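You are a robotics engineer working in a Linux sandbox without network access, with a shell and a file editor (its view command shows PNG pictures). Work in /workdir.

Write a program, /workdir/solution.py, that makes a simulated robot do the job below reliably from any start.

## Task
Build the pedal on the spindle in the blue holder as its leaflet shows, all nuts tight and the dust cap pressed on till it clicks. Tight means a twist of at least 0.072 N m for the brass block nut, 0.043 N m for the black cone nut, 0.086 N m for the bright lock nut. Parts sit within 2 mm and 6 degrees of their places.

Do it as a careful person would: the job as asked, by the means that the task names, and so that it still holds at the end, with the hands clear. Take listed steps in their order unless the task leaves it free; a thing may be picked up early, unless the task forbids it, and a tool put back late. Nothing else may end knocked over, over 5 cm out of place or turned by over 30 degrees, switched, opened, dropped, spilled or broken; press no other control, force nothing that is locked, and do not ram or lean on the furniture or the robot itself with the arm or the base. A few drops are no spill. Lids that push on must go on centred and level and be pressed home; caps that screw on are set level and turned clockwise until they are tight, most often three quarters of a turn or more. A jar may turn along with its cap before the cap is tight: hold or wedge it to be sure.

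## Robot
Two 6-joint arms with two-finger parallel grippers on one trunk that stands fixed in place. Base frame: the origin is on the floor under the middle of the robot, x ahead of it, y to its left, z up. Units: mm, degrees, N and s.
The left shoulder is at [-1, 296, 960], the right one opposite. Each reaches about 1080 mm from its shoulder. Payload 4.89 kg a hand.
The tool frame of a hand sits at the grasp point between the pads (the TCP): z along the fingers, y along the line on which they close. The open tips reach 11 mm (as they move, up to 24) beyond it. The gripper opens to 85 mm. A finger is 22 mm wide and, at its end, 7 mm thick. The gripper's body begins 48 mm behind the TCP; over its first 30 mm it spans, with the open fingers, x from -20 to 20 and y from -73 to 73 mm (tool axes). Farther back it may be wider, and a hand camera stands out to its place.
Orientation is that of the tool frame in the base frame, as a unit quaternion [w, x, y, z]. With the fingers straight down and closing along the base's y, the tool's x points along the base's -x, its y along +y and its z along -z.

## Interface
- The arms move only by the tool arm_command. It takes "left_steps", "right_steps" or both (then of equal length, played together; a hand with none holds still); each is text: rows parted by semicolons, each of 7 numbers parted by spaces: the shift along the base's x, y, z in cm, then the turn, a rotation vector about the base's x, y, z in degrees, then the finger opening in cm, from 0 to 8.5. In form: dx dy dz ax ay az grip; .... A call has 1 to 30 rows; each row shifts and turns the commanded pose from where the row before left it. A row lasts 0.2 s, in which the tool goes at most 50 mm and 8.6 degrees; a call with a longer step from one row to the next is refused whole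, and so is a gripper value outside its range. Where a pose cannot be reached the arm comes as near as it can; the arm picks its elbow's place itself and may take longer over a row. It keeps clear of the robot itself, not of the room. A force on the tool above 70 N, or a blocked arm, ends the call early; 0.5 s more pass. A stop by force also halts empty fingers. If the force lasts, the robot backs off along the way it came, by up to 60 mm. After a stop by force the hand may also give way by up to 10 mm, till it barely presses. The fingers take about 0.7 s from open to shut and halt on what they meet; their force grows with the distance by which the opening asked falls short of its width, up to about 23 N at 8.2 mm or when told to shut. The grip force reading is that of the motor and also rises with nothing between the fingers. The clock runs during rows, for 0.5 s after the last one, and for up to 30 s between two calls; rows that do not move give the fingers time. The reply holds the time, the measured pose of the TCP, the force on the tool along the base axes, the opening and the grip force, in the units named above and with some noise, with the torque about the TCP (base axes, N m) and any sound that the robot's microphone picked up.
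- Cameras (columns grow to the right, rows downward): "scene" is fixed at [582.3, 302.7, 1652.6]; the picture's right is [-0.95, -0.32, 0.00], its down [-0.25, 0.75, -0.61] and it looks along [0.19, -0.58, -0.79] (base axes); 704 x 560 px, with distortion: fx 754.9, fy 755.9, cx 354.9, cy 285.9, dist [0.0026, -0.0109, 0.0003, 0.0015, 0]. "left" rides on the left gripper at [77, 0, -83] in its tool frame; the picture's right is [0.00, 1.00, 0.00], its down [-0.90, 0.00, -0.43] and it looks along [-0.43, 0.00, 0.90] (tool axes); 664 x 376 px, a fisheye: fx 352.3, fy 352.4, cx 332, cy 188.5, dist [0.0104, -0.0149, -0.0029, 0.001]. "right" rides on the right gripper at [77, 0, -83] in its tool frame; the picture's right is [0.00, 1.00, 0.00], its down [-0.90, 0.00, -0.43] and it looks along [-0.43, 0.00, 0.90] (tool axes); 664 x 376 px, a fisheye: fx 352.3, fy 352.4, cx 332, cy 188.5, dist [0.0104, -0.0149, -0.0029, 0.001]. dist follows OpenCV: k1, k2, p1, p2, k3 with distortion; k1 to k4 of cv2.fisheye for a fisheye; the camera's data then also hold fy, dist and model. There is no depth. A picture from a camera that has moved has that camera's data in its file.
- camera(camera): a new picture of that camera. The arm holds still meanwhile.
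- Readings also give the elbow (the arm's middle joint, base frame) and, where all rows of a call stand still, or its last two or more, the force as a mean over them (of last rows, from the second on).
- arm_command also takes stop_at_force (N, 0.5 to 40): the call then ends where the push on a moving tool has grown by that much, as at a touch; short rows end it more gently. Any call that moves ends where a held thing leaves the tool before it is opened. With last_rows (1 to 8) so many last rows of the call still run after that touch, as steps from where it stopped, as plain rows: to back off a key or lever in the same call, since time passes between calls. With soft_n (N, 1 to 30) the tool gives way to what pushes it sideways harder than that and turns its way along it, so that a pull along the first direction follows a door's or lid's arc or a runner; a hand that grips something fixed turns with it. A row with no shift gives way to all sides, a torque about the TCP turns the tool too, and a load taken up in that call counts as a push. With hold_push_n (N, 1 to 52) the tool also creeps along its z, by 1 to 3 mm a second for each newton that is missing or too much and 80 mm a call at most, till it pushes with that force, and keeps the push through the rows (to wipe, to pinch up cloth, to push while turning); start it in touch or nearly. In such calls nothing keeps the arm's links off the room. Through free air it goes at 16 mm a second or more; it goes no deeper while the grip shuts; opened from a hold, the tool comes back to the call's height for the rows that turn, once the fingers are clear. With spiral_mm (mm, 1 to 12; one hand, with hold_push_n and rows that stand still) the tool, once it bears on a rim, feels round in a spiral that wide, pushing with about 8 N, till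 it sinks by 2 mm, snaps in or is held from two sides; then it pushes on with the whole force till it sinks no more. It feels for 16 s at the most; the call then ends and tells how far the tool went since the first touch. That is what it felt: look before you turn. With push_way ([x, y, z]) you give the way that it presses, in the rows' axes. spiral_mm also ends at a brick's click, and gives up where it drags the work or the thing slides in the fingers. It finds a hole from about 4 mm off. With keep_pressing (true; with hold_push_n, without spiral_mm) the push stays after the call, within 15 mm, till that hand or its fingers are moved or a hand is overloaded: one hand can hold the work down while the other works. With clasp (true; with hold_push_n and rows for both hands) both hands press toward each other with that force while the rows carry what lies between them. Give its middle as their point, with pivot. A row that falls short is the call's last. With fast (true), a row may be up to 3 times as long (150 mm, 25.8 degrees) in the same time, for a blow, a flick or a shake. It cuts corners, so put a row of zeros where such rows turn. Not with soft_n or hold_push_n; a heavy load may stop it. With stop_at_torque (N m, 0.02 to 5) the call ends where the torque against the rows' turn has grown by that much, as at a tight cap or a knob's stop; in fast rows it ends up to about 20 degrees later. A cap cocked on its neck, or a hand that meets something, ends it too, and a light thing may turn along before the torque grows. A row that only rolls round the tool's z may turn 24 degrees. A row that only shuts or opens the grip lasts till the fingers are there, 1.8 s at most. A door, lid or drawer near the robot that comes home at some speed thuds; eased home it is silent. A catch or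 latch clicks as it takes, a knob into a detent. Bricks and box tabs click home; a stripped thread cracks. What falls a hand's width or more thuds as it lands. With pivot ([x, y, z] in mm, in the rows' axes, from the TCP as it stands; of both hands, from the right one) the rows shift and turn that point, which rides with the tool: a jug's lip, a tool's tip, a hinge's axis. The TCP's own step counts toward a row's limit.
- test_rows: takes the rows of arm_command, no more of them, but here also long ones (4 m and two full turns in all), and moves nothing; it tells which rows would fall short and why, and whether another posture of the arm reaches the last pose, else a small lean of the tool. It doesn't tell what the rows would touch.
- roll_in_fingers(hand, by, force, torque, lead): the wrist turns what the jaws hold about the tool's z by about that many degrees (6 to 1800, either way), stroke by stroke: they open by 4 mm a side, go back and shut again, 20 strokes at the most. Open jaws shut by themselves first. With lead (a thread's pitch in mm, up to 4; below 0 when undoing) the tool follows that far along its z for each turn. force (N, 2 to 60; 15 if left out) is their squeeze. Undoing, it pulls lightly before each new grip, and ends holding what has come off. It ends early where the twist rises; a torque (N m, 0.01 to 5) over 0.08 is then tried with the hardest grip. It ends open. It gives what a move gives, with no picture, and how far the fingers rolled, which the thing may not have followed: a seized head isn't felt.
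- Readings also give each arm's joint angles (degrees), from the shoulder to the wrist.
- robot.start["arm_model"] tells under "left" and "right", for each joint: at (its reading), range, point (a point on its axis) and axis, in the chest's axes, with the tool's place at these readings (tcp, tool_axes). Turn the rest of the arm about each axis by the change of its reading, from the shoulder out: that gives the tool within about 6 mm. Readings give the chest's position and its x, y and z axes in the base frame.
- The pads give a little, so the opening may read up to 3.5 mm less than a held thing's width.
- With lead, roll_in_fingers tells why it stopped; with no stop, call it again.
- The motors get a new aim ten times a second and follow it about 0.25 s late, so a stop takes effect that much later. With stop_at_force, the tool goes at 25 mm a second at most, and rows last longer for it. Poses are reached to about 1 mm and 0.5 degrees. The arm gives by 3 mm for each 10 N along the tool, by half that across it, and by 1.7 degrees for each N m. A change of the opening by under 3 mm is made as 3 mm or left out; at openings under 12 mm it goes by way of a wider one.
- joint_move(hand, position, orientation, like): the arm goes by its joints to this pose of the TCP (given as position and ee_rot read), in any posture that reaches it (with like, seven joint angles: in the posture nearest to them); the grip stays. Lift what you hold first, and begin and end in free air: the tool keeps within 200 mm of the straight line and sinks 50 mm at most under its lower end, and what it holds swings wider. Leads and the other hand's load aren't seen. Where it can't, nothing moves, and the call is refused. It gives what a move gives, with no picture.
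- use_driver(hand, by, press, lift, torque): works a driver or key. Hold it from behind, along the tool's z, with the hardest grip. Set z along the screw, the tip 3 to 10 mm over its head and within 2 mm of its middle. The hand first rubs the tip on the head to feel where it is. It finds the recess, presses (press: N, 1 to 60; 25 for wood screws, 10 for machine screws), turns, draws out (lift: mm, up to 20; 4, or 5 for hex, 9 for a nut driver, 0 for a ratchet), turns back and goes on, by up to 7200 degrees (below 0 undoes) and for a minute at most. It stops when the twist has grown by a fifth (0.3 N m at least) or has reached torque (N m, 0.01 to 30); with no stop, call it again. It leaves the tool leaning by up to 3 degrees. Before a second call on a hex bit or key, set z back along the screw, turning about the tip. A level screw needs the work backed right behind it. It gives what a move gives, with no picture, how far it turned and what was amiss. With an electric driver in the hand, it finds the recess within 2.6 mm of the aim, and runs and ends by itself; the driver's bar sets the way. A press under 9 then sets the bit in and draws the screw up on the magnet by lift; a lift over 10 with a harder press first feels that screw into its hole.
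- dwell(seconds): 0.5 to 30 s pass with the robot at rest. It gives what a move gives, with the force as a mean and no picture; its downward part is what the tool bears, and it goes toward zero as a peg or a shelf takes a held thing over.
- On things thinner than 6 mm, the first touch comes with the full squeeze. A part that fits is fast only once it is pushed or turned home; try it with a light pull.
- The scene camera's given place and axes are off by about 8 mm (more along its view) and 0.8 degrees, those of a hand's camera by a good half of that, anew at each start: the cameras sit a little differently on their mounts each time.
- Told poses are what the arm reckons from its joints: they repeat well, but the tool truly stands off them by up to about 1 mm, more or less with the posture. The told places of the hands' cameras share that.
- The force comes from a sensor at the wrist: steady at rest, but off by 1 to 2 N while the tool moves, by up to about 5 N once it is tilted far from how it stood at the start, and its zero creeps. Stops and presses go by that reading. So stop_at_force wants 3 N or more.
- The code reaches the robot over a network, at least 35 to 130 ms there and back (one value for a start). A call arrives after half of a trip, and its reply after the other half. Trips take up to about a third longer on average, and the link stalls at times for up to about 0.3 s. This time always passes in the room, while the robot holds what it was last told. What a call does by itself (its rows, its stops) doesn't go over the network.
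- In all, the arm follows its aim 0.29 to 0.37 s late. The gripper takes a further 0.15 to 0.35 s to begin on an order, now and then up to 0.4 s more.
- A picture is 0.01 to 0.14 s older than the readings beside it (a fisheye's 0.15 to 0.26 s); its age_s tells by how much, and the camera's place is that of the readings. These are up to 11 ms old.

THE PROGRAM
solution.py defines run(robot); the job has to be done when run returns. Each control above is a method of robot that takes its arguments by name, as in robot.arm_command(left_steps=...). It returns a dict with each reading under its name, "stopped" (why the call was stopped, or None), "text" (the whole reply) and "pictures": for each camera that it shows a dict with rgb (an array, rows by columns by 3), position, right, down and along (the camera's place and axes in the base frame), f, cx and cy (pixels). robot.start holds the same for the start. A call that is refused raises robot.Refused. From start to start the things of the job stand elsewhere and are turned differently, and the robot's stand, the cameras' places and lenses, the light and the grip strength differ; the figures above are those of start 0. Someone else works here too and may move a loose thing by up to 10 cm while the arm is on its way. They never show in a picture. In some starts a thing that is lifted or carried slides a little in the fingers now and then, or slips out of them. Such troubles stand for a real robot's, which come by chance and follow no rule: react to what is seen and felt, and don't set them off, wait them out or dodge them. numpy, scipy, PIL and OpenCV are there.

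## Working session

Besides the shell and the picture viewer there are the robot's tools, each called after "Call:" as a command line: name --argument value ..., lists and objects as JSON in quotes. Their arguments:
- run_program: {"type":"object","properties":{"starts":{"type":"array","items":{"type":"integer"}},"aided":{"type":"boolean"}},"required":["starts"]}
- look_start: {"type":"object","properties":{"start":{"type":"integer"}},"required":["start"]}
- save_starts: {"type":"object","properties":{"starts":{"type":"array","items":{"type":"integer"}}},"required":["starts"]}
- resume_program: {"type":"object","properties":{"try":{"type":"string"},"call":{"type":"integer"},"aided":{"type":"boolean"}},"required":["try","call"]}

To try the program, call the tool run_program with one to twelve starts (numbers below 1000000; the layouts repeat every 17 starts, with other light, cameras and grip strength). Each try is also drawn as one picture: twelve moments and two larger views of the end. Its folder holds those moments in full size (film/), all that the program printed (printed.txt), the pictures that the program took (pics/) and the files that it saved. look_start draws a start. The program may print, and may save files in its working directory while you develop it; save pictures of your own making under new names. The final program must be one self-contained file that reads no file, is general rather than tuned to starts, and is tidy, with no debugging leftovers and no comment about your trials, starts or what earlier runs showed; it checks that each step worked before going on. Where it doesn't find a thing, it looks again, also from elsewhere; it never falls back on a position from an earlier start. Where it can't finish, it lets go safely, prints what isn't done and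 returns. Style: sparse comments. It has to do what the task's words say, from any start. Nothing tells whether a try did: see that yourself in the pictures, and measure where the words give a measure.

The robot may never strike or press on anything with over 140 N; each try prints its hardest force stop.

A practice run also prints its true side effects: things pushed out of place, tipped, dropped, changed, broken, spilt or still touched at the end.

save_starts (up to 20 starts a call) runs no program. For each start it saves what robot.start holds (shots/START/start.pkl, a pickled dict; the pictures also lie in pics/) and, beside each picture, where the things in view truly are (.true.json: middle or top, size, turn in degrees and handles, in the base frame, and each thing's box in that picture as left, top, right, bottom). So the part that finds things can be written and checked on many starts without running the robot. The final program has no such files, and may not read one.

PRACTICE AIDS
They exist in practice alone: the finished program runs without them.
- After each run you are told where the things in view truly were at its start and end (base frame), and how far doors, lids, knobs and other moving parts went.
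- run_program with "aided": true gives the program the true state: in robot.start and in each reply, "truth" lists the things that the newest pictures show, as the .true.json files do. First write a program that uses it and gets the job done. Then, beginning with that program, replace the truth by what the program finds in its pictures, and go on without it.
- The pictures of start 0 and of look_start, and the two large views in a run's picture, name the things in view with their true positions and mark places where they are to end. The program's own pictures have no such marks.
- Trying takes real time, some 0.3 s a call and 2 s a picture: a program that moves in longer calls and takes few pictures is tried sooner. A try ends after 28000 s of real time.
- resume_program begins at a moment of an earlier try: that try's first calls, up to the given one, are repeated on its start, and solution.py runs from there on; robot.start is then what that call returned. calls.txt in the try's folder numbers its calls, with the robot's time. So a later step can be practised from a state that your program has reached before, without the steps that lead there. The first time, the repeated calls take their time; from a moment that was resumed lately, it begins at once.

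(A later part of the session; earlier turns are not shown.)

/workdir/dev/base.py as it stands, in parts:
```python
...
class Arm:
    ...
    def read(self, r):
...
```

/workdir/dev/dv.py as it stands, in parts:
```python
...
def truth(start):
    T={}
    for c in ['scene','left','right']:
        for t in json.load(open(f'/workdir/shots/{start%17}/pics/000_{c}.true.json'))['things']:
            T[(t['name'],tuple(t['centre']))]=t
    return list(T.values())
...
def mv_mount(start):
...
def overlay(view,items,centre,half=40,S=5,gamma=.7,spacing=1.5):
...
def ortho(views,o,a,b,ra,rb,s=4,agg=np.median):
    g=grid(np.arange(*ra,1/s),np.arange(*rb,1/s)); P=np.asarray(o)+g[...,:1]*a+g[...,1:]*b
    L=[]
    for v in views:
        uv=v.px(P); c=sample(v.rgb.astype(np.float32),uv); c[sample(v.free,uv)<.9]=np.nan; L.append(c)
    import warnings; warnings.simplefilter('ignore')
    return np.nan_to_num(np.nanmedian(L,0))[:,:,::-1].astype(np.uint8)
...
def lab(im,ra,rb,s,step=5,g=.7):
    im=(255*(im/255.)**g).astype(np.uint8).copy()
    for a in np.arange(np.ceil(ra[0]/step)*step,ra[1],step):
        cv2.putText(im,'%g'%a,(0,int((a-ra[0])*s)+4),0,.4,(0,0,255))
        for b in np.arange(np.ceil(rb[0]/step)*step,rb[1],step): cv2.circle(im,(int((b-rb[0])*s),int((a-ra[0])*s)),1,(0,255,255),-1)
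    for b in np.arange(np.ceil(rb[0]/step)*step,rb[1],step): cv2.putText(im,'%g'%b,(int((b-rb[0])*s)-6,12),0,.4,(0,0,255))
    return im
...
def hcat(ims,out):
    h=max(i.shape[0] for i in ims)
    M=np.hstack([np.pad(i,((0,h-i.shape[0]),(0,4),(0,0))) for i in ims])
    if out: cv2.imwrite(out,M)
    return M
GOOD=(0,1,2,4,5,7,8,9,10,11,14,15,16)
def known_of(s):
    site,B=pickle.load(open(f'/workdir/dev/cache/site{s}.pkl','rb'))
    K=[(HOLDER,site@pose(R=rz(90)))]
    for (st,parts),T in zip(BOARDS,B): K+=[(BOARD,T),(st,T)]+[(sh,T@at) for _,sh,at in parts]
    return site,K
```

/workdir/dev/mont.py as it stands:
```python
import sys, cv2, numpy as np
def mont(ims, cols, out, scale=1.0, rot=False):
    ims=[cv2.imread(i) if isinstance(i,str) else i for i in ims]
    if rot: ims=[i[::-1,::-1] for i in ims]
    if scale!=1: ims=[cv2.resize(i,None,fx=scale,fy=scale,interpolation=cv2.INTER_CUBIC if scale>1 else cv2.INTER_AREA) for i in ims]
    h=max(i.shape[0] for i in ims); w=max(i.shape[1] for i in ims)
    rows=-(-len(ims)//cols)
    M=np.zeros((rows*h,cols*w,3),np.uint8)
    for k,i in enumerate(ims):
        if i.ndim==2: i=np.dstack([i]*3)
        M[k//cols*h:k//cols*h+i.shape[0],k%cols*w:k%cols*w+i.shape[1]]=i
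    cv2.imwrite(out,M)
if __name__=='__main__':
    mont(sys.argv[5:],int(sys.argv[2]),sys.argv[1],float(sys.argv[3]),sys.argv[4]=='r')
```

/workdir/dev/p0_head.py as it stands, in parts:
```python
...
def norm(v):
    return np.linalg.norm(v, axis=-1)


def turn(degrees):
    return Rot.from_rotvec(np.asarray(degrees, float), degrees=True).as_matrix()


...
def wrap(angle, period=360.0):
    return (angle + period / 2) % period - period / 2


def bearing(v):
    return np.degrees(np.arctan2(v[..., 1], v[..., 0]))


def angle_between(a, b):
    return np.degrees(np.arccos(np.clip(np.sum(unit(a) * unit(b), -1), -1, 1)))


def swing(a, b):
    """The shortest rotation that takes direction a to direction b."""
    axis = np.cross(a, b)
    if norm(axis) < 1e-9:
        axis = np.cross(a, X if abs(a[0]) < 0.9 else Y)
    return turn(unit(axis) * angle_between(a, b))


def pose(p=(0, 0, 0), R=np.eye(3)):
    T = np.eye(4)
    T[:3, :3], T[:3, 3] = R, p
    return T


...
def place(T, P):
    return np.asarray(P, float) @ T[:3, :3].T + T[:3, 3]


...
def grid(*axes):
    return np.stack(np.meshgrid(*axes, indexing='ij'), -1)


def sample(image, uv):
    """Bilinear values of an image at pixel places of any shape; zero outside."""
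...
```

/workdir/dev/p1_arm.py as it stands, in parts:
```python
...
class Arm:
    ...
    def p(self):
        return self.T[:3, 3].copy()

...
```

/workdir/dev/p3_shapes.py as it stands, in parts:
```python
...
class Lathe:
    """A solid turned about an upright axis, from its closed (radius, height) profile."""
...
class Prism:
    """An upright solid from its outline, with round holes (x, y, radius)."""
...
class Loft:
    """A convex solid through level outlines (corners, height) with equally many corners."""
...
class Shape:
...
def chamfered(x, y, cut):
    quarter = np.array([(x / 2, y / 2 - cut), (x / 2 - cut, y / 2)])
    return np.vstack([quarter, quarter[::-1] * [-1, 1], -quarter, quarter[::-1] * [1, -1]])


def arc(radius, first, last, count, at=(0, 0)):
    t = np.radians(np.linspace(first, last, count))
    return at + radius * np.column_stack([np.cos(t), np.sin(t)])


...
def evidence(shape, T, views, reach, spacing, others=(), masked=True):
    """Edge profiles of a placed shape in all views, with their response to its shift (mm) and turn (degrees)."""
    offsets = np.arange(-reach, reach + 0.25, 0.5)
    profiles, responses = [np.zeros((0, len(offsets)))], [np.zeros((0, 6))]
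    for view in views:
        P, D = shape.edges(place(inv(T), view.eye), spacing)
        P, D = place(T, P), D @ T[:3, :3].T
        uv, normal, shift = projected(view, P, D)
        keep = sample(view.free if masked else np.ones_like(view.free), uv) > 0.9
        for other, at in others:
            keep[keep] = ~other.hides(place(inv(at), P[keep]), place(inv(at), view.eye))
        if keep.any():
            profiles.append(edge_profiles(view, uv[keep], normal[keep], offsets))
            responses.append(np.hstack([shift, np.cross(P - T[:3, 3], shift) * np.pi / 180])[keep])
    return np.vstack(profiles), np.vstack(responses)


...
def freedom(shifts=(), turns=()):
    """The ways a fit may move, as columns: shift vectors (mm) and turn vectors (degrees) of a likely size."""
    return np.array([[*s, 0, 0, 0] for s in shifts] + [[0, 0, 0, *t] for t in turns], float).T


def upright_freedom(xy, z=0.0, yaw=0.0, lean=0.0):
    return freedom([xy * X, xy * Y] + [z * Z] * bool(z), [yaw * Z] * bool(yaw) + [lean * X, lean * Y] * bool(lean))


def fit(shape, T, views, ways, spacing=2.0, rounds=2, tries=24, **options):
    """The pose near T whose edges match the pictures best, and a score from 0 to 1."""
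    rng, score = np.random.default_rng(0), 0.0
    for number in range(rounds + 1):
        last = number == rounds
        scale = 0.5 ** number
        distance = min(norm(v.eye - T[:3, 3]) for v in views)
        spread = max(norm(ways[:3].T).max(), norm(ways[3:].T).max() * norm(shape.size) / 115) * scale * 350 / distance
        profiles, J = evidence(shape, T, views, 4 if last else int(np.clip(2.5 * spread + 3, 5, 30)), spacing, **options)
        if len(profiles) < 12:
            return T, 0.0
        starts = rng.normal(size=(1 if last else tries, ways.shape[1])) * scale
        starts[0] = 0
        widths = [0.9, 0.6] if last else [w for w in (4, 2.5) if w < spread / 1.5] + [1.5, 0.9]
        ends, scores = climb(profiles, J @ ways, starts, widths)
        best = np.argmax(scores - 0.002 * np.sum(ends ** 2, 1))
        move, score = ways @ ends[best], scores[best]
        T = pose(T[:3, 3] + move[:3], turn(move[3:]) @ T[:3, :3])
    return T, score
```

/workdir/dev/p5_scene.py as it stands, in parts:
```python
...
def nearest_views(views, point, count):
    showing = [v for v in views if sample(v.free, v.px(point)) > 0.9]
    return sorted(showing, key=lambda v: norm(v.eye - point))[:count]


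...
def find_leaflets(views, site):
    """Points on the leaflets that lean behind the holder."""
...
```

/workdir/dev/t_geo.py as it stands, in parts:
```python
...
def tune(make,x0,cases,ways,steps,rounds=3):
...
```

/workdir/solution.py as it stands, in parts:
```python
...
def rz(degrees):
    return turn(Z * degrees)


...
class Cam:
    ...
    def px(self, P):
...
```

View /workdir/pics/m.png

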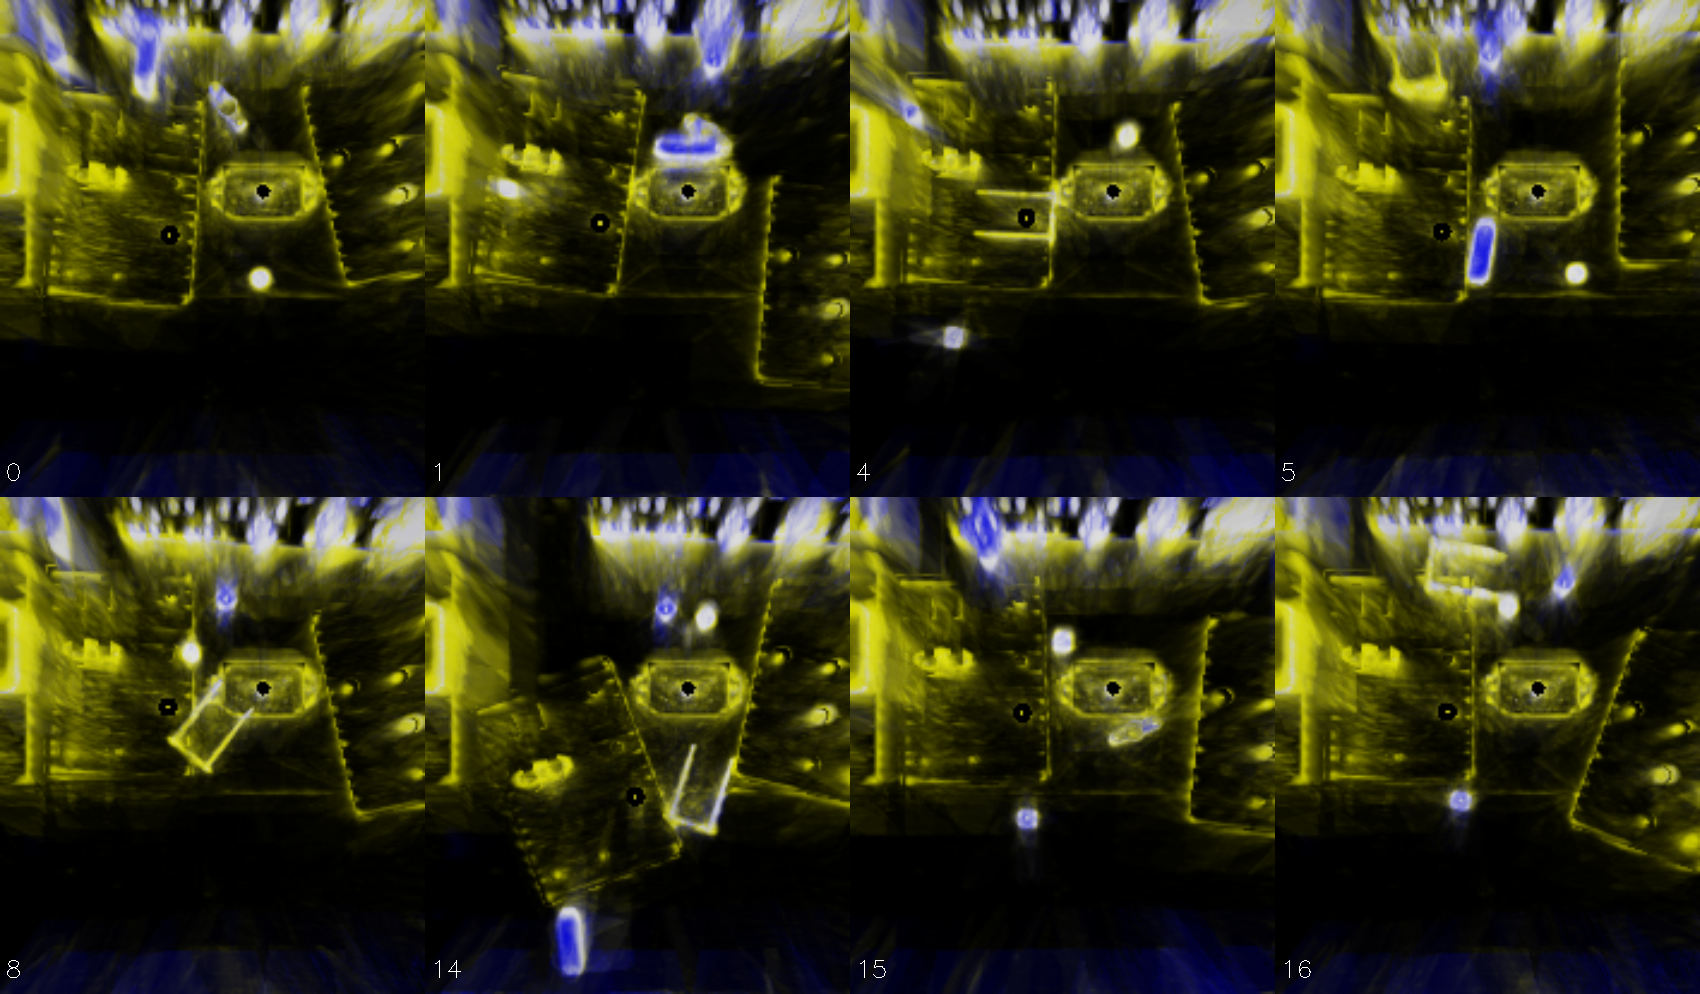

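```bash
cd /workdir/dev; cat > p6_loose.py <<'E'
# ---------------------------------------------------------------- finding loose parts

def grey_cue(view):
    brightness, warmth, _ = view.colour.transpose(2, 0, 1)
    return np.clip((0.26 - warmth) / 0.08, 0, 1) * (warmth > -0.1) * (brightness < 5.25)


def thin_cue(view):
    soft = cv2.GaussianBlur(view.rgb, (0, 0), 0.8)
    d = np.log(soft + 8.0) - np.log(cv2.medianBlur(soft, 27) + 8.0)
    return cv2.GaussianBlur(np.clip((abs(d.mean(-1)) + 2 * abs(d[..., 0] - d[..., 2]) - 0.08) / 0.15, 0, 1), (0, 0), 1.5)


class Volume:
    """For each small cell of a box, the share of the views that show a cue there."""
    STEP = 3.0

    def __init__(self, views, cue, low, high):
        self.low = np.asarray(low, float)
        self.P = grid(*[np.arange(a, b, self.STEP) for a, b in zip(low, high)]).astype(np.float32)
        total = sum(sample(np.dstack([cue(v) * v.free, v.free]).astype(np.float32), v.px(self.P)) for v in views)
        self.value = total[..., 0] / (total[..., 1] + 0.5)

    def sharpen(self):
        self.value = np.maximum(self.value - ndimage.gaussian_filter(self.value, 3), 0)

    def index(self, P):
        index = np.rint((P - self.low) / self.STEP).astype(np.int32)
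        return tuple(np.clip(index[..., k], 0, n - 1) for k, n in enumerate(self.value.shape))

    def erase(self, points, cells=1):
        mask = np.zeros(self.value.shape, bool)
        mask[self.index(points)] = True
        self.value[ndimage.binary_dilation(mask, iterations=cells)] = 0
        for axis in range(2):
            np.moveaxis(self.value, axis, 0)[[0, -1]] = 0

    def seeds(self, count):
        order = np.argpartition(-self.value.ravel(), count)[:count]
        return self.P.reshape(-1, 3)[order]

    def match(self, poses, template, weights):
        return self.value[self.index(template @ poses[..., :3, :3].swapaxes(-1, -2) + poses[..., None, :3, 3])] @ weights

    def rods(self, length, count):
        """Poses whose z runs along the best straight stretches."""
        k = np.arange(600) + 0.5
        ways = np.column_stack([np.sqrt(1 - (k / 600) ** 2)[:, None] * np.column_stack([np.cos(2.4 * k), np.sin(2.4 * k)]), k / 600])
        seeds, steps = self.seeds(3000), np.linspace(-0.5, 0.5, 9)[:, None, None] * length
        scores = np.array([np.sqrt(self.value[self.index(seeds + steps * way)]).mean(0) for way in ways])
        found = []
        for i in np.argsort(-scores.max(0)):
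            if len(found) < count and all(norm(seeds[i] - T[:3, 3]) > 11 for T in found):
                found.append(pose(seeds[i], swing(Z, ways[scores[:, i].argmax()])))
        return np.array(found)

    def settle(self, poses, template, weights, count):
        """Improves poses by a random local search; returns the best distinct ones."""
        rng, middle = np.random.default_rng(0), template[weights > 0].mean(0)
        for size in (4, 3, 2, 1.5, 1):
            moves = np.tile(np.eye(4), (150, 1, 1))
            moves[1:, :3, :3] = turn(rng.normal(size=(149, 3)) * size)
            moves[1:, :3, 3] = rng.normal(size=(149, 3)) * size * [0.6, 0.6, 1.5] + middle - moves[1:, :3, :3] @ middle
            tries = poses[:, None] @ moves
            scores = self.match(tries, template, weights)
            poses = tries[np.arange(len(poses)), scores.argmax(1)]
        found = []
        for T in poses[np.argsort(-scores.max(1))]:
            if len(found) < count and all(norm(place(T, template) - place(other, template)).mean() > 15
                                          and norm(place(T, middle) - place(other, middle)) > 10 for other in found):
                found.append(T)
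        return found


def template(inside, outside):
    inside, outside = np.reshape(inside, (-1, 3)), np.reshape(outside, (-1, 3))
    return np.vstack([inside, outside]), np.r_[np.full(len(inside), 1 / len(inside)), np.full(len(outside), -0.7 / len(outside))]


def rings(radius, heights, count=6):
    return np.array([[*xy, z] for z in heights for xy in arc(radius, 0, 360 - 360 / count, count)])


def end_for_end(shape):
    return pose(2 * shape.middle * Z, turn(180 * X))


def block_guesses(volume, count):
    points, weights = template(rings(7, np.linspace(5, 77, 7), 4), np.vstack([rings(20, (15, 41, 67)), rings(5, (-8, 90), 3)]))
    return [[T @ pose(R=rz(roll)) for roll in (0, 30, 60, 90, 120, 150)]
            for T in volume.settle(volume.rods(70, 40) @ pose(-41 * Z), points, weights, count)]


def cap_guesses(volume, count):
    points, weights = template(rings(7, (-6, 0, 6), 4), np.vstack([rings(21, (0, 8)), rings(7, (22, 30), 3)]))
    starts = np.array([pose(p) for p in volume.seeds(4000)])
    found, poses = [], starts[np.argsort(-volume.match(starts, points, weights))]
    for T in poses[:600]:
        if len(found) < count and all(norm(T[:3, 3] - other) > 20 for other in found):
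            found.append(T[:3, 3])
    leans = [np.eye(3), turn(180 * X)] + [rz(yaw) @ turn(90 * X) for yaw in range(0, 360, 30)]
    return [[pose(p, R) @ pose(-CAP.middle) for R in leans] for p in found]


def frame_guesses(volume, count):
    bolts = grid([-BOLT, BOLT], [0], np.linspace(8, 96, 12)).reshape(-1, 3)
    plate = grid([-32, -16, 16, 32], [-6, 6], [2]).reshape(-1, 3)
    points, weights = template(np.vstack([bolts, plate]), grid([-BOLT, BOLT], [0], [-14, 112]))
    rolls = np.array([pose(R=rz(roll)) @ flip @ pose([BOLT, 0, -z]) for roll in range(0, 360, 5)
                      for flip in (np.eye(4), pose(R=turn(180 * X))) for z in (38, 52, 66)])
    tries = volume.rods(75, 120)[:, None] @ rolls
    both = np.minimum(*[volume.match(tries, side, np.full(12, 1 / 12)) for side in (bolts[:12], bolts[12:])])
    scores = both + volume.match(tries, points, weights)
    order = np.argsort(-scores.max(1))[:40]
    return [[T, T @ end_for_end(FRAME)] for T in volume.settle(tries[order, scores.argmax(1)[order]], points, weights, count)]


def any_freedom(shape, T, shift, angle):
    spin = [T[:3, 2] * angle * 2] * (shape in (BLOCK, FRAME, PLATE, BRASS_NUT, CONE_NUT, LOCK_NUT))
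    return freedom(shift * np.eye(3), [T[:3, 0] * angle, T[:3, 1] * angle] + spin)


def best_fit(shape, guesses, views, shift, angle, others=()):
    views = nearest_views(views, place(guesses[0], shape.middle), 6)
    if not views:
        return guesses[0], 0.0
    fits = [fit(shape, T, views, any_freedom(shape, T, shift, angle), spacing=3.5, rounds=1, tries=12, others=others) for T in guesses]
    T = max(fits, key=lambda found: found[1])[0]
    return fit(shape, T, views, any_freedom(shape, T, shift / 2, angle / 2), spacing=2.5, rounds=1, others=others)


E
python - <<'E'
s=open('p3_shapes.py').read()
s=s.replace("np.hstack([shift, np.cross(P - T[:3, 3], shift)","np.hstack([shift, np.cross(P - place(T, shape.middle), shift)")
s=s.replace("T = pose(T[:3, 3] + move[:3], turn(move[3:]) @ T[:3, :3])","T = pose(place(T, shape.middle) + move[:3], turn(move[3:]) @ T[:3, :3]) @ pose(-shape.middle)")
open('p3_shapes.py','w').write(s)
E
cat > t_loose.py <<'E'
from dv import *
def near(s,name,sh,T):
    c=place(T,sh.middle); t=min([t for t in truth(s) if name in t['name']],key=lambda t: norm(c-t['centre']))
    d=c-t['centre']
    return ('%s tilt %d/%d yaw %d'%(d.round(1),angle_between(T[:3,2],Z),t['tilt'],wrap(bearing(T[:,0])-t['yaw'],180)) if norm(d)<25 else 'FALSE')
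for s in map(int,sys.argv[1:] or GOOD):
    V,told,M=mv_mount(s); site,K=known_of(s); t0=time.time(); h=site[:3,3]
    L=find_leaflets(V,site); behind=np.vstack([L+site[:3,0]*d for d in np.arange(0,120,4)])
    print(s)
    for cue,jobs in ((grey_cue,((BLOCK,'tread',block_guesses,3),(CAP,'cap',cap_guesses,3))),(thin_cue,((FRAME,'frame',frame_guesses,4),))):
        vol=Volume(V[3:],cue,h+[-390,-310,3],h+[260,330,88])
        if cue is thin_cue: vol.sharpen()
        vol.erase(behind[behind[:,2]<h[2]+100],2); vol.erase(np.vstack([place(T,sh.skin) for sh,T in K]))
        for sh,name,f,n in jobs:
            G=f(vol,n); t1=time.time(); R=[best_fit(sh,g,V,3,4) for g in G]
            print('  ',name,' | '.join('%.2f %s'%(sc,near(s,name,sh,T)) for T,sc in R),'t %.1f %.1f'%(t1-t0,time.time()-t1)); t0=time.time()
            for T,sc in sorted(R,key=lambda r:-r[1])[:2 if sh is BLOCK else 1]:
                K.append((sh,T)); vol.erase(place(T,sh.skin),3)
E
python t_loose.py 0 1 4 5 8 15
```

```text
0
   tread 0.59 [ 0.2 -0.  -1.2] tilt 105/74 yaw 1 | 0.60 [ 0.1  0.1 -1.1] tilt 74/74 yaw 2 | 0.60 [ 0.1  0.1 -1.1] tilt 74/74 yaw 2 t 1.5 1.2
   cap 0.71 [-0.7  0.6 -0.8] tilt 0/0 yaw 77 | 0.28 FALSE | 0.21 FALSE t 0.0 1.0
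   frame 0.26 FALSE | 0.37 [  0.1  -0.3 -11.7] tilt 3/0 yaw 0 | 0.18 FALSE | 0.25 FALSE t 2.1 1.4
1
   tread 0.15 FALSE | 0.50 [-0.1  2.   0.5] tilt 87/87 yaw 0 | 0.28 FALSE t 1.4 1.2
   cap 0.72 [ 0.4  2.1 -0.2] tilt 2/0 yaw -67 | 0.33 FALSE | 0.34 FALSE t 0.0 1.0
   frame 0.29 FALSE | 0.27 FALSE | 0.24 FALSE | 0.15 FALSE t 2.1 1.4
4
   tread 0.21 FALSE | 0.52 [ 0.3  0.3 -0.2] tilt 0/0 yaw 0 | 0.25 FALSE t 1.4 1.2
   cap 0.64 [ 0.1  0.7 -0.8] tilt 2/0 yaw 52 | 0.34 FALSE | 0.41 FALSE t 0.0 1.1
   frame 0.28 FALSE | 0.45 [-0.2  2.4  0.8] tilt 89/91 yaw 0 | 0.18 FALSE | 0.19 FALSE t 2.2 1.5
5
   tread 0.59 [-0.  -0.2 -0.3] tilt 89/90 yaw 26 | 0.59 [-0.  -0.2 -0.3] tilt 90/90 yaw 26 | 0.24 FALSE t 1.5 1.2
   cap 0.70 [-0.8  0.7 -0.7] tilt 0/0 yaw -19 | 0.38 FALSE | 0.35 FALSE t 0.0 1.0
   frame 0.31 FALSE | 0.17 FALSE | 0.30 FALSE | 0.55 [0.9 0.5 0.9] tilt 70/70 yaw 0 t 2.0 1.4
8
   tread 0.51 [-0.1 -0.4 -0.2] tilt 0/0 yaw 0 | 0.55 [-0.8 -0.6  0.2] tilt 90/90 yaw 0 | 0.51 [-0.1 -0.4 -0.2] tilt 0/0 yaw 0 t 1.5 1.2
   cap 0.66 [-0.4 -0.5 -0.7] tilt 1/0 yaw -16 | 0.39 FALSE | 0.37 FALSE t 0.0 1.1
   frame 0.29 FALSE | 0.52 [ 1.9 -1.9  1.2] tilt 88/89 yaw 0 | 0.24 FALSE | 0.24 FALSE t 2.1 1.6
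15
   tread 0.25 FALSE | 0.22 FALSE | 0.21 FALSE t 1.5 1.1
   cap 0.26 FALSE | 0.27 FALSE | 0.34 FALSE t 0.0 1.1
   frame 0.31 FALSE | 0.22 FALSE | 0.28 FALSE | 0.20 FALSE t 2.2 1.5
```

```bash
cd /workdir/dev; python - <<'E'
s=open('p6_loose.py').read()
s=s.replace('''    def sharpen(self):
        self.value = np.maximum(self.value - ndimage.gaussian_filter(self.value, 3), 0)
''','''    def sharpen(self, cells):
        self.value = np.maximum(self.value - 0.8 * ndimage.gaussian_filter(self.value, cells), 0)
''')
s=s.replace('''        order = np.argpartition(-self.value.ravel(), count)[:count]
        return self.P.reshape(-1, 3)[order]
''','''        soft = ndimage.gaussian_filter(self.value, 0.8)
        ridge = sum(soft == ndimage.maximum_filter1d(soft, 5, axis) for axis in range(3)) >= 2
        return self.P[ridge][np.argsort(-soft[ridge])[:count]]
''')
a=s.index("        found = []\n        for T in poses[np.argsort(-scores.max(1))]"); b=s.index("def template(")
s=s[:a]+'''        return distinct(poses[np.argsort(-scores.max(1))], middle, 24, count)


def distinct(poses, middle, gap, count):
    found = []
    for T in poses:
        if len(found) < count and all(norm(place(T, middle) - place(other, middle)) > gap for other in found):
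            found.append(T)
    return found


'''+s[b:]
a=s.index("        found = []\n        for i in np.argsort(-scores.max(0))"); b=s.index("    def settle")
s=s[:a]+'''        order = np.argsort(-scores.max(0))
        best = distinct([pose(seeds[i], swing(Z, ways[scores[:, i].argmax()])) for i in order[:count * 8]], 0 * Z, 11, count)
        return np.array(best)

'''+s[b:]
a=s.index("    starts = np.array([pose(p) for p in volume.seeds(4000)])"); b=s.index("def frame_guesses")
s=s[:a]+'''    starts = np.array([pose(p) for p in volume.seeds(2000) if p[2] < volume.low[2] + 45])
    found = distinct(starts[np.argsort(-volume.match(starts, points, weights))][:300], 0 * Z, 20, count)
    leans = [np.eye(3), turn(180 * X)] + [rz(yaw) @ turn(90 * X) for yaw in range(0, 360, 30)]
    return [[T @ pose(R=R) @ pose(-CAP.middle) for R in leans] for T in found]


'''+s[b:]
s=s.replace("volume.rods(70, 40)","volume.rods(70, 100)")
open('p6_loose.py','w').write(s)
s=open('t_loose.py').read()
s=s.replace("if cue is thin_cue: vol.sharpen()","vol.sharpen(3 if cue is thin_cue else 7)").replace("else 'FALSE')","else 'F%s'%(c-h).round().astype(int))").replace("block_guesses,3","block_guesses,5").replace("frame_guesses,4","frame_guesses,6")
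s=s.replace("'%s tilt %d/%d yaw %d'%(d.round(1),","'OK%s %d/%d y%d'%(d.round().astype(int),")
open('t_loose.py','w').write(s)
E
python t_loose.py 0 1 4 5 8 15
```

```text
0
   tread 0.24 F[123  64 -17] | 0.25 F[-109    0  -16] | 0.58 OK[ 0  1 -1] 0/0 y0 | 0.60 OK[ 0  0 -1] 74/74 y2 | 0.23 F[136 147   3] t 2.1 2.0
   cap 0.71 OK[-1  1 -1] 0/0 y76 | 0.30 F[123  52  -4] | 0.37 F[ 216 -144   38] t 0.1 1.0
   frame 0.25 F[-57 299 -19] | 0.34 OK[  0   0 -15] 3/0 y0 | 0.24 F[ 241 -117  113] | 0.19 F[108  39   0] | 0.24 F[-32 299 -19] | 0.31 F[ 48 315  -4] t 2.3 2.2
1
   tread 0.28 F[ -6 222  38] | 0.27 F[ 64  25 -17] | 0.22 F[166 -33  -7] | 0.50 OK[0 2 1] 87/87 y0 | 0.54 OK[1 2 0] 0/0 y0 t 1.8 2.0
   cap 0.71 OK[0 2 0] 2/0 y-67 | 0.33 F[81 -7  4] | 0.23 F[203 108  21] t 0.1 1.0
   frame 0.29 F[-72 299 -19] | 0.24 F[ 66 -20  89] | 0.25 F[-35 299 -19] | 0.38 OK[  1   0 -15] 5/5 y0 | 0.38 F[ 44 310   6] | 0.14 F[-101  291  -28] t 2.2 2.3
4
   tread 0.28 F[ 74 -15 -13] | 0.18 F[-181  202  108] | 0.21 F[ 95 250  92] | 0.27 OK[ 0  1 25] 0/0 y0 | 0.52 OK[0 1 0] 0/0 y0 t 1.9 2.3
   cap 0.21 F[186 104  24] | 0.27 F[193  30  21] | 0.26 F[192 175  19] t 0.1 1.1
   frame 0.45 OK[0 2 1] 90/91 y0 | 0.32 F[-80 301 -18] | 0.19 F[ 179 -123  -23] | 0.13 F[-94 292  -1] | 0.25 F[-32 296 -20] | 0.20 F[ 193 -124   23] t 2.5 2.4
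5
   tread 0.24 F[-104  -48   -8] | 0.58 OK[0 0 0] 89/90 y24 | 0.26 F[-102   73  -11] | 0.30 F[-49  67 -19] | 0.25 F[175  62  -8] t 2.0 2.3
   cap 0.70 OK[-1  1 -1] 0/0 y-19 | 0.39 F[ 218 -143   37] | 0.24 F[193  32  31] t 0.1 1.1
   frame 0.55 OK[1 1 1] 70/70 y0 | 0.34 F[-81 299 -19] | 0.20 F[132 142  -6] | 0.20 F[152 149   4] | 0.29 F[115 301 -18] | 0.30 F[ 55 314  -1] t 2.5 2.5
8
   tread 0.52 OK[0 0 0] 0/0 y0 | 0.55 OK[-1 -1  0] 90/90 y0 | 0.29 OK[ -2   0 -22] 12/0 y2 | 0.24 F[111  48  73] | 0.20 F[187 263  -7] t 1.9 2.1
   cap 0.66 OK[ 0  0 -1] 1/0 y-16 | 0.39 F[ 198 -175   51] | 0.67 OK[ 0  0 -1] 1/0 y-15 t 0.1 1.2
   frame 0.52 OK[ 2 -2  1] 88/89 y0 | 0.30 F[-73 299 -19] | 0.29 F[-62 299 -19] | 0.18 F[ 166 -149  -23] | 0.24 F[ 167 -190  -19] | 0.21 F[ 181 -185   16] t 2.5 2.7
15
   tread 0.23 F[ 64  62 -15] | 0.24 F[-161  108   79] | 0.46 OK[ 0  0 -1] 0/0 y0 | 0.35 F[ 229 -163   73] | 0.21 F[-49 -43  -5] t 2.1 2.3
   cap 0.47 OK[ 0  1 -1] 88/90 y0 | 0.47 OK[ 0  1 -1] 88/90 y0 | 0.35 F[ 214 -154   49] t 0.1 1.2
   frame 0.35 F[-81 296 -20] | 0.19 F[ 188 -138  -24] | 0.25 F[-40 297 -20] | 0.10 F[178 178 -25] | 0.27 F[110 299 -19] | 0.21 F[ 193 -161    5] t 2.5 2.5
```

```bash
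cd /workdir/dev; cat > p6_loose.py <<'E'
# ---------------------------------------------------------------- finding loose parts

def grey_cue(view):
    brightness, warmth, _ = view.colour.transpose(2, 0, 1)
    return np.clip((0.26 - warmth) / 0.08, 0, 1) * (warmth > -0.1) * np.clip((5.3 - brightness) / 0.4, 0, 1)


def thin_cue(view):
    soft = cv2.GaussianBlur(view.rgb, (0, 0), 0.8)
    d = np.log(soft + 8.0) - np.log(cv2.medianBlur(soft, 27) + 8.0)
    return cv2.GaussianBlur(np.clip((abs(d.mean(-1)) + 2 * abs(d[..., 0] - d[..., 2]) - 0.08) / 0.15, 0, 1), (0, 0), 1.5)


class Volume:
    """For each small cell of a box on the table, how much more the views show a cue there than around it."""
    STEP = 3.0

    def __init__(self, views, cue, surround, low, high):
        self.low = np.asarray(low, float)
        self.P = grid(*[np.arange(a, b, self.STEP) for a, b in zip(low, high)]).astype(np.float32)
        total = sum(sample(np.dstack([cue(v) * v.free, v.free]).astype(np.float32), v.px(self.P)) for v in views)
        share = total[..., 0] / (total[..., 1] + 0.5)
        inner = np.maximum(share - 0.8 * ndimage.gaussian_filter(share, surround / self.STEP), 0)[1:-1, 1:-1, 1:-1]
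        self.value = np.pad(inner, 1)

    def index(self, P):
        index = np.rint((P - self.low) / self.STEP).astype(np.int32)
        return tuple(np.clip(index[..., k], 0, n - 1) for k, n in enumerate(self.value.shape))

    def erase(self, points, cells=1):
        mask = np.zeros(self.value.shape, bool)
        mask[self.index(points)] = True
        self.value[ndimage.binary_dilation(mask, iterations=cells)] = 0

    def seeds(self, count):
        soft = ndimage.gaussian_filter(self.value, 0.8)
        ridge = sum(soft == ndimage.maximum_filter1d(soft, 5, axis) for axis in range(3)) >= 2
        return self.P[ridge][np.argsort(-soft[ridge])[:count]]

    def match(self, poses, inside, outside=None):
        """How well the cue fills the inside points and not the outside ones, for things that rest on the bench."""
        at = lambda points: points @ poses[..., :3, :3].swapaxes(-1, -2) + poses[..., None, :3, 3]
        score = np.sqrt(self.value[self.index(at(inside))]).mean(-1)
        if outside is None:
            return score
        lowest = at(inside)[..., 2].min(-1) - self.low[2]
        return score - 0.7 * self.value[self.index(at(outside))].mean(-1) - 0.02 * np.maximum(abs(lowest - 9) - 8, 0)

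    def rods(self, length, count):
        """Poses whose z runs along the best straight stretches."""
        k = np.arange(600) + 0.5
        ways = np.column_stack([np.sqrt(1 - (k / 600) ** 2)[:, None] * np.column_stack([np.cos(2.4 * k), np.sin(2.4 * k)]), k / 600])
        seeds, steps = self.seeds(3000), np.linspace(-0.5, 0.5, 9)[:, None, None] * length
        scores = np.array([np.sqrt(self.value[self.index(seeds + steps * way)]).mean(0) for way in ways])
        best = [pose(seeds[i], swing(Z, ways[scores[:, i].argmax()])) for i in np.argsort(-scores.max(0))[:count * 8]]
        return np.array(distinct(best, 0 * Z, 11, count))

    def settle(self, poses, inside, outside, count):
        """Improves poses by a random local search; returns the best distinct ones."""
        rng, middle = np.random.default_rng(0), inside.mean(0)
        for size in (5, 4, 3, 2, 1.5, 1):
            moves = np.tile(np.eye(4), (120, 1, 1))
            moves[1:, :3, :3] = turn(rng.normal(size=(119, 3)) * size * 0.8)
            moves[1:, :3, 3] = rng.normal(size=(119, 3)) * size * [0.5, 0.5, 1.6] + middle - moves[1:, :3, :3] @ middle
            tries = poses[:, None] @ moves
            scores = self.match(tries, inside, outside)
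            poses = tries[np.arange(len(poses)), scores.argmax(1)]
        return distinct(poses[np.argsort(-scores.max(1))], middle, 24, count)


def distinct(poses, middle, gap, count):
    found, places = [], np.zeros((0, 3))
    for T in poses:
        if len(found) < count and (norm(places - place(T, middle)) > gap).all():
            found.append(T)
            places = np.vstack([places, place(T, middle)])
    return found


def rings(radius, heights, count=6):
    return np.array([[*xy, z] for z in heights for xy in arc(radius, 0, 360 - 360 / count, count)])


def end_for_end(shape):
    return pose(2 * shape.middle * Z, turn(180 * X))


def block_guesses(volume, count):
    inside, outside = rings(7, np.linspace(4, 78, 7), 4), np.vstack([rings(20, (15, 41, 67)), rings(5, (-8, 90), 4)])
    return [[T @ pose(R=rz(roll)) for roll in (0, 30, 60, 90, 120, 150)]
            for T in volume.settle(volume.rods(70, 100) @ pose(-41 * Z), inside, outside, count)]


def cap_guesses(volume, count):
    inside, outside = rings(7, (-7, 0, 7), 4), np.vstack([rings(21, (0, 8)), rings(7, (22, 30), 3)])
    starts = np.array([pose(p) for p in volume.seeds(2000)])
    found = distinct(starts[np.argsort(-volume.match(starts, inside, outside))][:300], 0 * Z, 20, count)
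    leans = [np.eye(3), turn(180 * X)] + [rz(yaw) @ turn(90 * X) for yaw in range(0, 360, 30)]
    return [[T @ pose(R=R) @ pose(-CAP.middle) for R in leans] for T in found]


def frame_guesses(volume, count):
    bolts = grid([-BOLT, BOLT], [0], np.linspace(8, 96, 12)).reshape(2, -1, 3)
    inside = np.vstack([*bolts, grid([-32, -16, 16, 32], [-6, 6], [2]).reshape(-1, 3)])
    outside = grid([-BOLT, BOLT], [0], [-14, 112]).reshape(-1, 3)
    rolls = np.array([pose(R=rz(roll)) @ flip @ pose([BOLT, 0, -z]) for roll in range(0, 360, 5)
                      for flip in (np.eye(4), pose(R=turn(180 * X))) for z in (38, 52, 66)])
    tries = volume.rods(75, 150)[:, None] @ rolls
    scores = np.minimum(*[volume.match(tries, bolt) for bolt in bolts]) + volume.match(tries, inside, outside)
    order = np.argsort(-scores.max(1))[:50]
    found = volume.settle(tries[order, scores.argmax(1)[order]], inside, outside, count)
    return [[T @ way @ pose(z * Z) for way in (np.eye(4), end_for_end(FRAME)) for z in (-6, 0, 6)] for T in found]


def any_freedom(shape, T, shift, angle):
    spin = [T[:3, 2] * angle * 2] * (shape in (BLOCK, FRAME, PLATE, BRASS_NUT, CONE_NUT, LOCK_NUT))
    return freedom(shift * np.eye(3), [T[:3, 0] * angle, T[:3, 1] * angle] + spin)


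def best_fit(shape, guesses, views, shift, angle, others=()):
    views = nearest_views(views, place(guesses[0], shape.middle), 6)
    if not views:
        return guesses[0], 0.0
    fits = [fit(shape, T, views, any_freedom(shape, T, shift, angle), spacing=3.5, rounds=1, tries=12, others=others) for T in guesses]
    T = max(fits, key=lambda found: found[1])[0]
    return fit(shape, T, views, any_freedom(shape, T, shift / 2, angle / 2), spacing=2.5, rounds=1, others=others)


E
python - <<'E'
s=open('t_loose.py').read()
s=s.replace("vol=Volume(V[3:],cue,h+[-390,-310,3],h+[260,330,88])","vol=Volume(V[3:],cue,9 if cue is thin_cue else 21,h+[-390,-310,0],h+[260,330,106])")
s=s.replace("        vol.sharpen(3 if cue is thin_cue else 7)\n","").replace("block_guesses,5","block_guesses,4").replace("frame_guesses,6","frame_guesses,3").replace("+100],2)","+110],2)")
s=s.replace(",'t %.1f %.1f'%(t1-t0,time.time()-t1))",")")
open('t_loose.py','w').write(s)
E
python t_loose.py 0 1 2 4 5 7 > /tmp/a.txt & python t_loose.py 8 9 10 11 14 15 16 > /tmp/b.txt; wait; cat /tmp/a.txt /tmp/b.txt
```

```text
0
   tread 0.58 OK[ 0  1 -1] 0/0 y0 | 0.60 OK[ 0  0 -1] 74/74 y2 | 0.25 F[189 278  18] | 0.31 F[172 139  49]
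   cap 0.71 OK[-1  1 -1] 0/0 y77 | 0.31 F[118  50   8] | 0.30 F[-1 -2 19]
   frame 0.55 OK[-1  0  3] 0/0 y0 | 0.29 F[ 38 293  26] | 0.22 F[-12  -2  41]
1
   tread 0.54 OK[1 2 0] 0/0 y0 | 0.50 OK[0 2 1] 92/87 y0 | 0.22 F[ -5 221  39] | 0.26 F[49 19 35]
   cap 0.64 OK[ 0  2 -3] 176/0 y-67 | 0.28 F[-1 -1 18] | 0.36 F[78 -8 17]
   frame 0.51 OK[0 1 3] 4/5 y0 | 0.18 F[169 -74  61] | 0.32 F[ 44 281  41]
2
   tread 0.44 OK[ 0  0 -1] 0/0 y0 | 0.47 OK[ 0  0 -1] 0/0 y0 | 0.16 F[-248  127   32] | 0.32 F[233 293  45]
   cap 0.65 OK[ 0  0 -1] 0/0 y-34 | 0.18 F[133   3   3] | 0.26 F[ 1  3 16]
   frame 0.49 OK[0 0 3] 0/0 y0 | 0.30 F[ 195 -140   24] | 0.17 F[-262 -266   69]
4
   tread 0.52 OK[0 1 0] 0/0 y0 | 0.52 OK[0 0 0] 0/0 y0 | 0.23 F[ 55 -15  34] | 0.17 F[179  35  45]
   cap 0.64 OK[ 0  1 -1] 2/0 y52 | 0.30 F[-1 -1 19] | 0.25 F[-8 67 19]
   frame 0.45 OK[0 2 1] 89/91 y0 | 0.32 F[-79 273  23] | 0.34 F[ 205 -149   29]
5
   tread 0.59 OK[0 0 0] 89/90 y26 | 0.57 OK[-1  0 -1] 0/0 y0 | 0.21 OK[ 20 -11  -9] 56/0 y-65 | 0.28 F[-92  74  40]
   cap 0.70 OK[-1  1 -1] 0/0 y-19 | 0.29 F[ 0 -1 17] | 0.24 F[195  63  27]
   frame 0.55 OK[1 1 1] 70/70 y0 | 0.32 F[ 45 297  34] | 0.30 OK[-13  -1  -4] 86/70 y0
7
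   tread 0.47 OK[-1  0 -1] 0/0 y0 | 0.56 OK[-1  0  0] 0/0 y0 | 0.20 F[-142   75   34] | 0.31 F[229 295  38]
   cap 0.71 OK[ 0  0 -1] 0/0 y58 | 0.28 F[-1 -3 17] | 0.25 F[201 290  22]
   frame 0.64 OK[-1  0  3] 0/0 y0 | 0.39 F[ 213 -150   28] | 0.37 F[ 203 -149   32]
8
   tread 0.51 OK[0 0 0] 0/0 y0 | 0.55 OK[-1 -1  0] 89/90 y0 | 0.30 F[183 253  18] | 0.18 OK[ 16  -4 -13] 70/0 y-84
   cap 0.66 OK[ 0  0 -1] 1/0 y-16 | 0.28 F[ 0  1 19] | 0.27 F[-3 62 17]
   frame 0.52 OK[ 2 -2  1] 88/89 y0 | 0.33 F[ 171 -179   30] | 0.29 F[173 116  27]
9
   tread 0.53 OK[ 0  0 -1] 0/0 y1 | 0.48 OK[ 0  0 -1] 0/0 y0 | 0.19 F[-16 153  35] | 0.29 F[224 294  30]
   cap 0.23 F[144  31   3] | 0.30 F[ 2  2 19] | 0.56 OK[ 1  0 -3] 176/0 y-27
   frame 0.48 OK[0 0 3] 0/0 y0 | 0.35 F[-79 277  26] | 0.28 F[ 45 283  33]
10
   tread 0.53 OK[ 0  1 -2] 0/0 y0 | 0.53 OK[ 0  0 -1] 0/0 y0 | 0.25 F[138   5  29] | 0.22 F[ 92 262  24]
   cap 0.69 OK[ 0  0 -5] 177/0 y-64 | 0.30 F[ 0  1 19] | 0.25 F[200 290  23]
   frame 0.65 OK[0 1 2] 0/0 y0 | 0.31 F[ 201 -120   28] | 0.26 F[ 38 268  56]
11
   tread 0.52 OK[ 0  0 -1] 0/0 y0 | 0.53 OK[ 0  0 -1] 0/0 y0 | 0.20 F[41 23 32] | 0.19 F[151 -24  21]
   cap 0.62 OK[ 0  0 -2] 0/0 y2 | 0.30 F[-2 -1 19] | 0.27 F[202 290  21]
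   frame 0.65 OK[ 0 -1  1] 0/0 y0 | 0.65 OK[ 0 -1  1] 0/0 y0 | 0.32 F[ 188 -226   24]
14
   tread 0.54 OK[0 1 0] 0/0 y0 | 0.58 OK[ 0 -1  0] 90/90 y22 | 0.20 F[ 77 -10  30] | 0.25 OK[18 -4 15] 49/90 y89
   cap 0.70 OK[0 0 0] 1/0 y-74 | 0.29 F[ 0 -1 17] | 0.22 F[211 292  25]
   frame 0.49 OK[1 0 0] 94/94 y0 | 0.30 F[ 186 -239   32] | 0.32 F[-79 276  26]
15
   tread 0.46 OK[ 0  0 -1] 0/0 y0 | 0.49 OK[ 0  1 -1] 39/39 y0 | 0.26 F[212 164  35] | 0.21 F[44 63 35]
   cap 0.48 OK[ 0  1 -1] 89/90 y0 | 0.26 F[-1  2 16] | 0.31 F[-44 -37  15]
   frame 0.53 OK[1 0 3] 0/0 y0 | 0.28 F[ 191 -158   32] | 0.29 F[ 41 285  43]
16
   tread 0.54 OK[ 0  0 -1] 0/0 y0 | 0.51 OK[ 0  0 -1] 0/0 y0 | 0.26 F[87 38 41] | 0.20 OK[13 -9 -7] 42/0 y-82
   cap 0.66 OK[ 0  0 -1] 2/0 y-80 | 0.28 F[ 1  0 17] | 0.28 F[215 294  10]
   frame 0.47 OK[ 1 -3  0] 97/98 y0 | 0.36 F[ 43 281  42] | 0.34 OK[-4 -3  5] 118/98 y8
```

```bash
cd /workdir/dev; cat > t_geo2.py <<'E'
from dv import *
def tp(s,name,sh):
    t=[t for t in truth(s) if name in t['name']][0]; return t
V,told,M=mv_mount(14); t=tp(14,'frame',FRAME)
G=[pose(t['centre'],rz(t['yaw']+k)@turn(X*94))@pose(-FRAME.middle) for k in (0,180)]
T,sc=best_fit(FRAME,G,V,3,3); print(sc)
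vs=nearest_views(V,T[:3,3],4)
ims=[lab(ortho([v],T[:3,3],-T[:3,2],T[:3,0],(-106,12),(-42,42),4.5),(-106,12),(-42,42),4.5,10) for v in vs[:3]]
V,told,M=mv_mount(15); t=tp(15,'cap',CAP)
G=[pose(t['centre'],rz(t['yaw']+k)@turn(X*90))@pose(-CAP.middle) for k in (0,180)]
T,sc=best_fit(CAP,G,V,3,3); print(sc,T[:3,2])
vs=nearest_views(V,T[:3,3],12)
c=[overlay(v,[],place(T,CAP.middle),32,3,.5) for v in vs]
mont(c,6,'/tmp/c.png'); A=hcat(ims,None); B=cv2.imread('/tmp/c.png'); w=max(A.shape[1],B.shape[1])
cv2.imwrite('../pics/m.png',np.vstack([np.pad(i,((0,0),(0,w-i.shape[1]),(0,0))) for i in (A,B)]))
E
python t_geo2.py
```

```text
0.49532491492943015
0.4721337443768432 [-0.07 -1.    0.02]
```

View /workdir/pics/m.png

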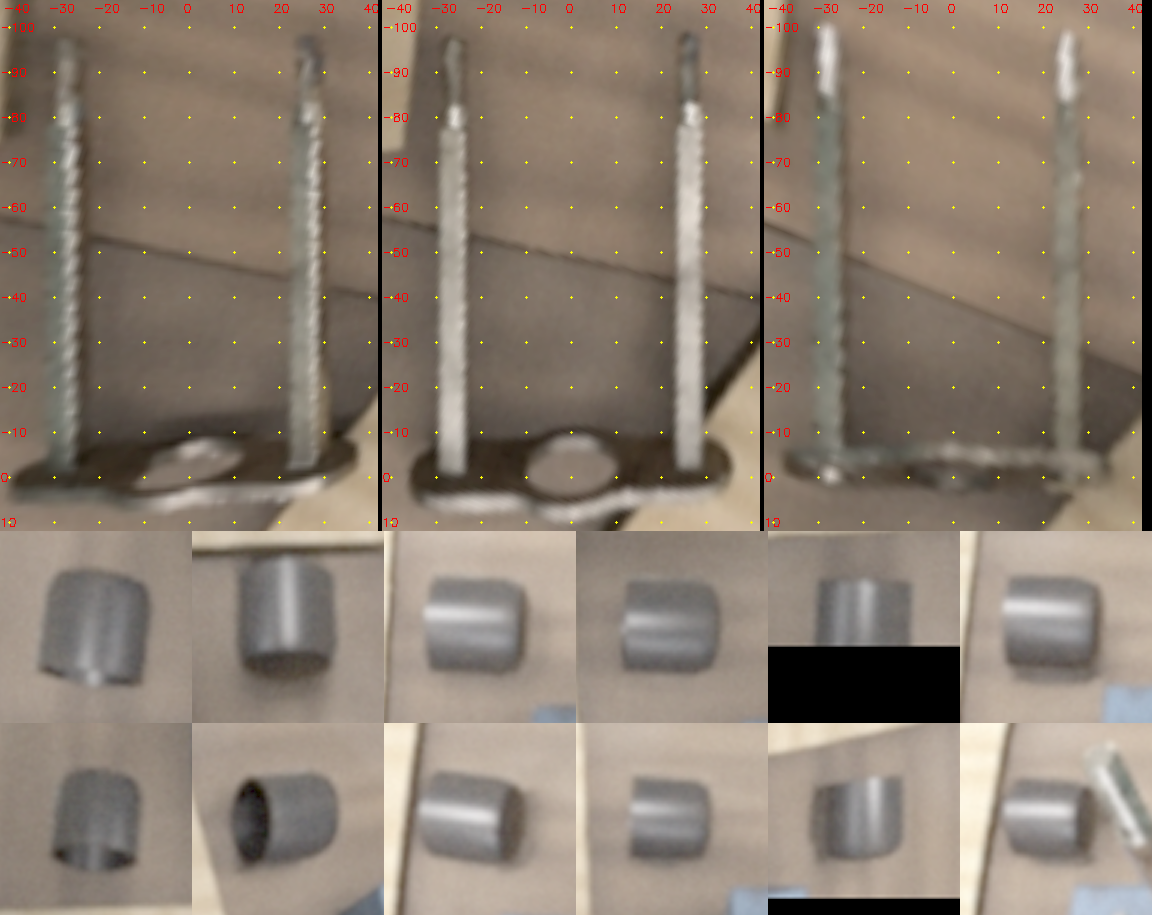

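```bash
cd /workdir/dev; cat > t_geo2.py <<'E'
from t_geo import *
def cases_for(name,sh,starts,n=4,k=0):
    C=[]
    for s in starts:
        V,told,M=mv_mount(s); site,K=known_of(s); t=[t for t in truth(s) if name in t['name']][k]
        T=pose([*t['centre'][:2],site[2,3]+t['foot_top_z'][0]-740],rz(t['yaw'])); C.append((T,nearest_views(V,place(T,sh.middle),n)))
    return C
w=sys.argv[1]
if w=='frame':
    mk=lambda x: Shape(Prism(PLATE_OUTLINE,x[0],x[1],[(0,0,x[7])]),*[s for b in(-x[6],x[6]) for s in (box(x[2],x[2],x[1],x[3],(b,0)),rod(x[4],x[3],x[5],(b,0)))])
    tune(mk,[2,5,6,80,2.5,101,26,10],cases_for('frame',FRAME,(7,10,11)),upright_freedom(1,0,1),[.7,.7,.2,1,.2,1,.2,.2])
if w=='cap':
    mk=lambda x: Shape(Lathe([(0,0),(x[0],0),(x[0],x[1]),(x[2],x[3]),(0,x[4])]))
    tune(mk,[13,18,11.5,23,24.5],cases_for('cap',CAP,(0,5,7,14),6),upright_freedom(1),[.2,1,.3,.5,.5])
    mk=lambda x: Shape(Loft((chamfered(x[0],x[1],x[2]),0),(chamfered(x[3],x[4],x[5]),x[6]),(chamfered(x[3],x[4],x[5]),x[7]),(chamfered(x[0],x[1],x[2]),x[8])))
    tune(mk,[16.5,19,1.5,20.5,24,2.5,7,75,82],cases_for('tread',BLOCK,(2,7,9,11),5),upright_freedom(1,0,2),[.4,.4,.4,.3,.3,.4,.6,.6,.4])
E
python t_geo2.py frame & python t_geo2.py cap; wait
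```

```text
0 [12.8 18.  11.5 22.5 23.5] 1.945 [739.71, 739.9, 739.9, 740.76]
1 [12.92 17.4  11.5  22.8  22.9 ] 1.961 [739.71, 739.9, 739.9, 740.76]
2 [12.92 17.4  11.5  22.62 22.54] 1.964 [739.71, 739.9, 739.9, 740.76]
0 [16.5 18.2  2.3 20.8 24.3  2.5  6.4 75.  82. ] 1.449 [739.97, 739.9, 739.61, 739.3]
1 [16.74 17.96  2.3  20.8  24.3   2.74  6.4  74.64 81.76] 1.476 [739.97, 739.9, 739.61, 739.3]
2 [16.88 17.67  2.01 21.02 24.52  2.88  6.62 74.42 81.62] 1.496 [739.97, 739.9, 739.61, 739.3]
0 [ 3.4  4.3  5.6 80.   2.7 99.  26.   9.8] 1.627 [739.9, 739.12, 739.3]
1 [ 4.24  5.14  5.36 78.8   2.94 97.8  26.    9.8 ] 1.705 [739.9, 739.12, 739.3]
2 [ 4.74  5.14  5.22 79.16  3.01 97.8  26.    9.8 ] 1.745 [739.9, 739.12, 739.3]
```

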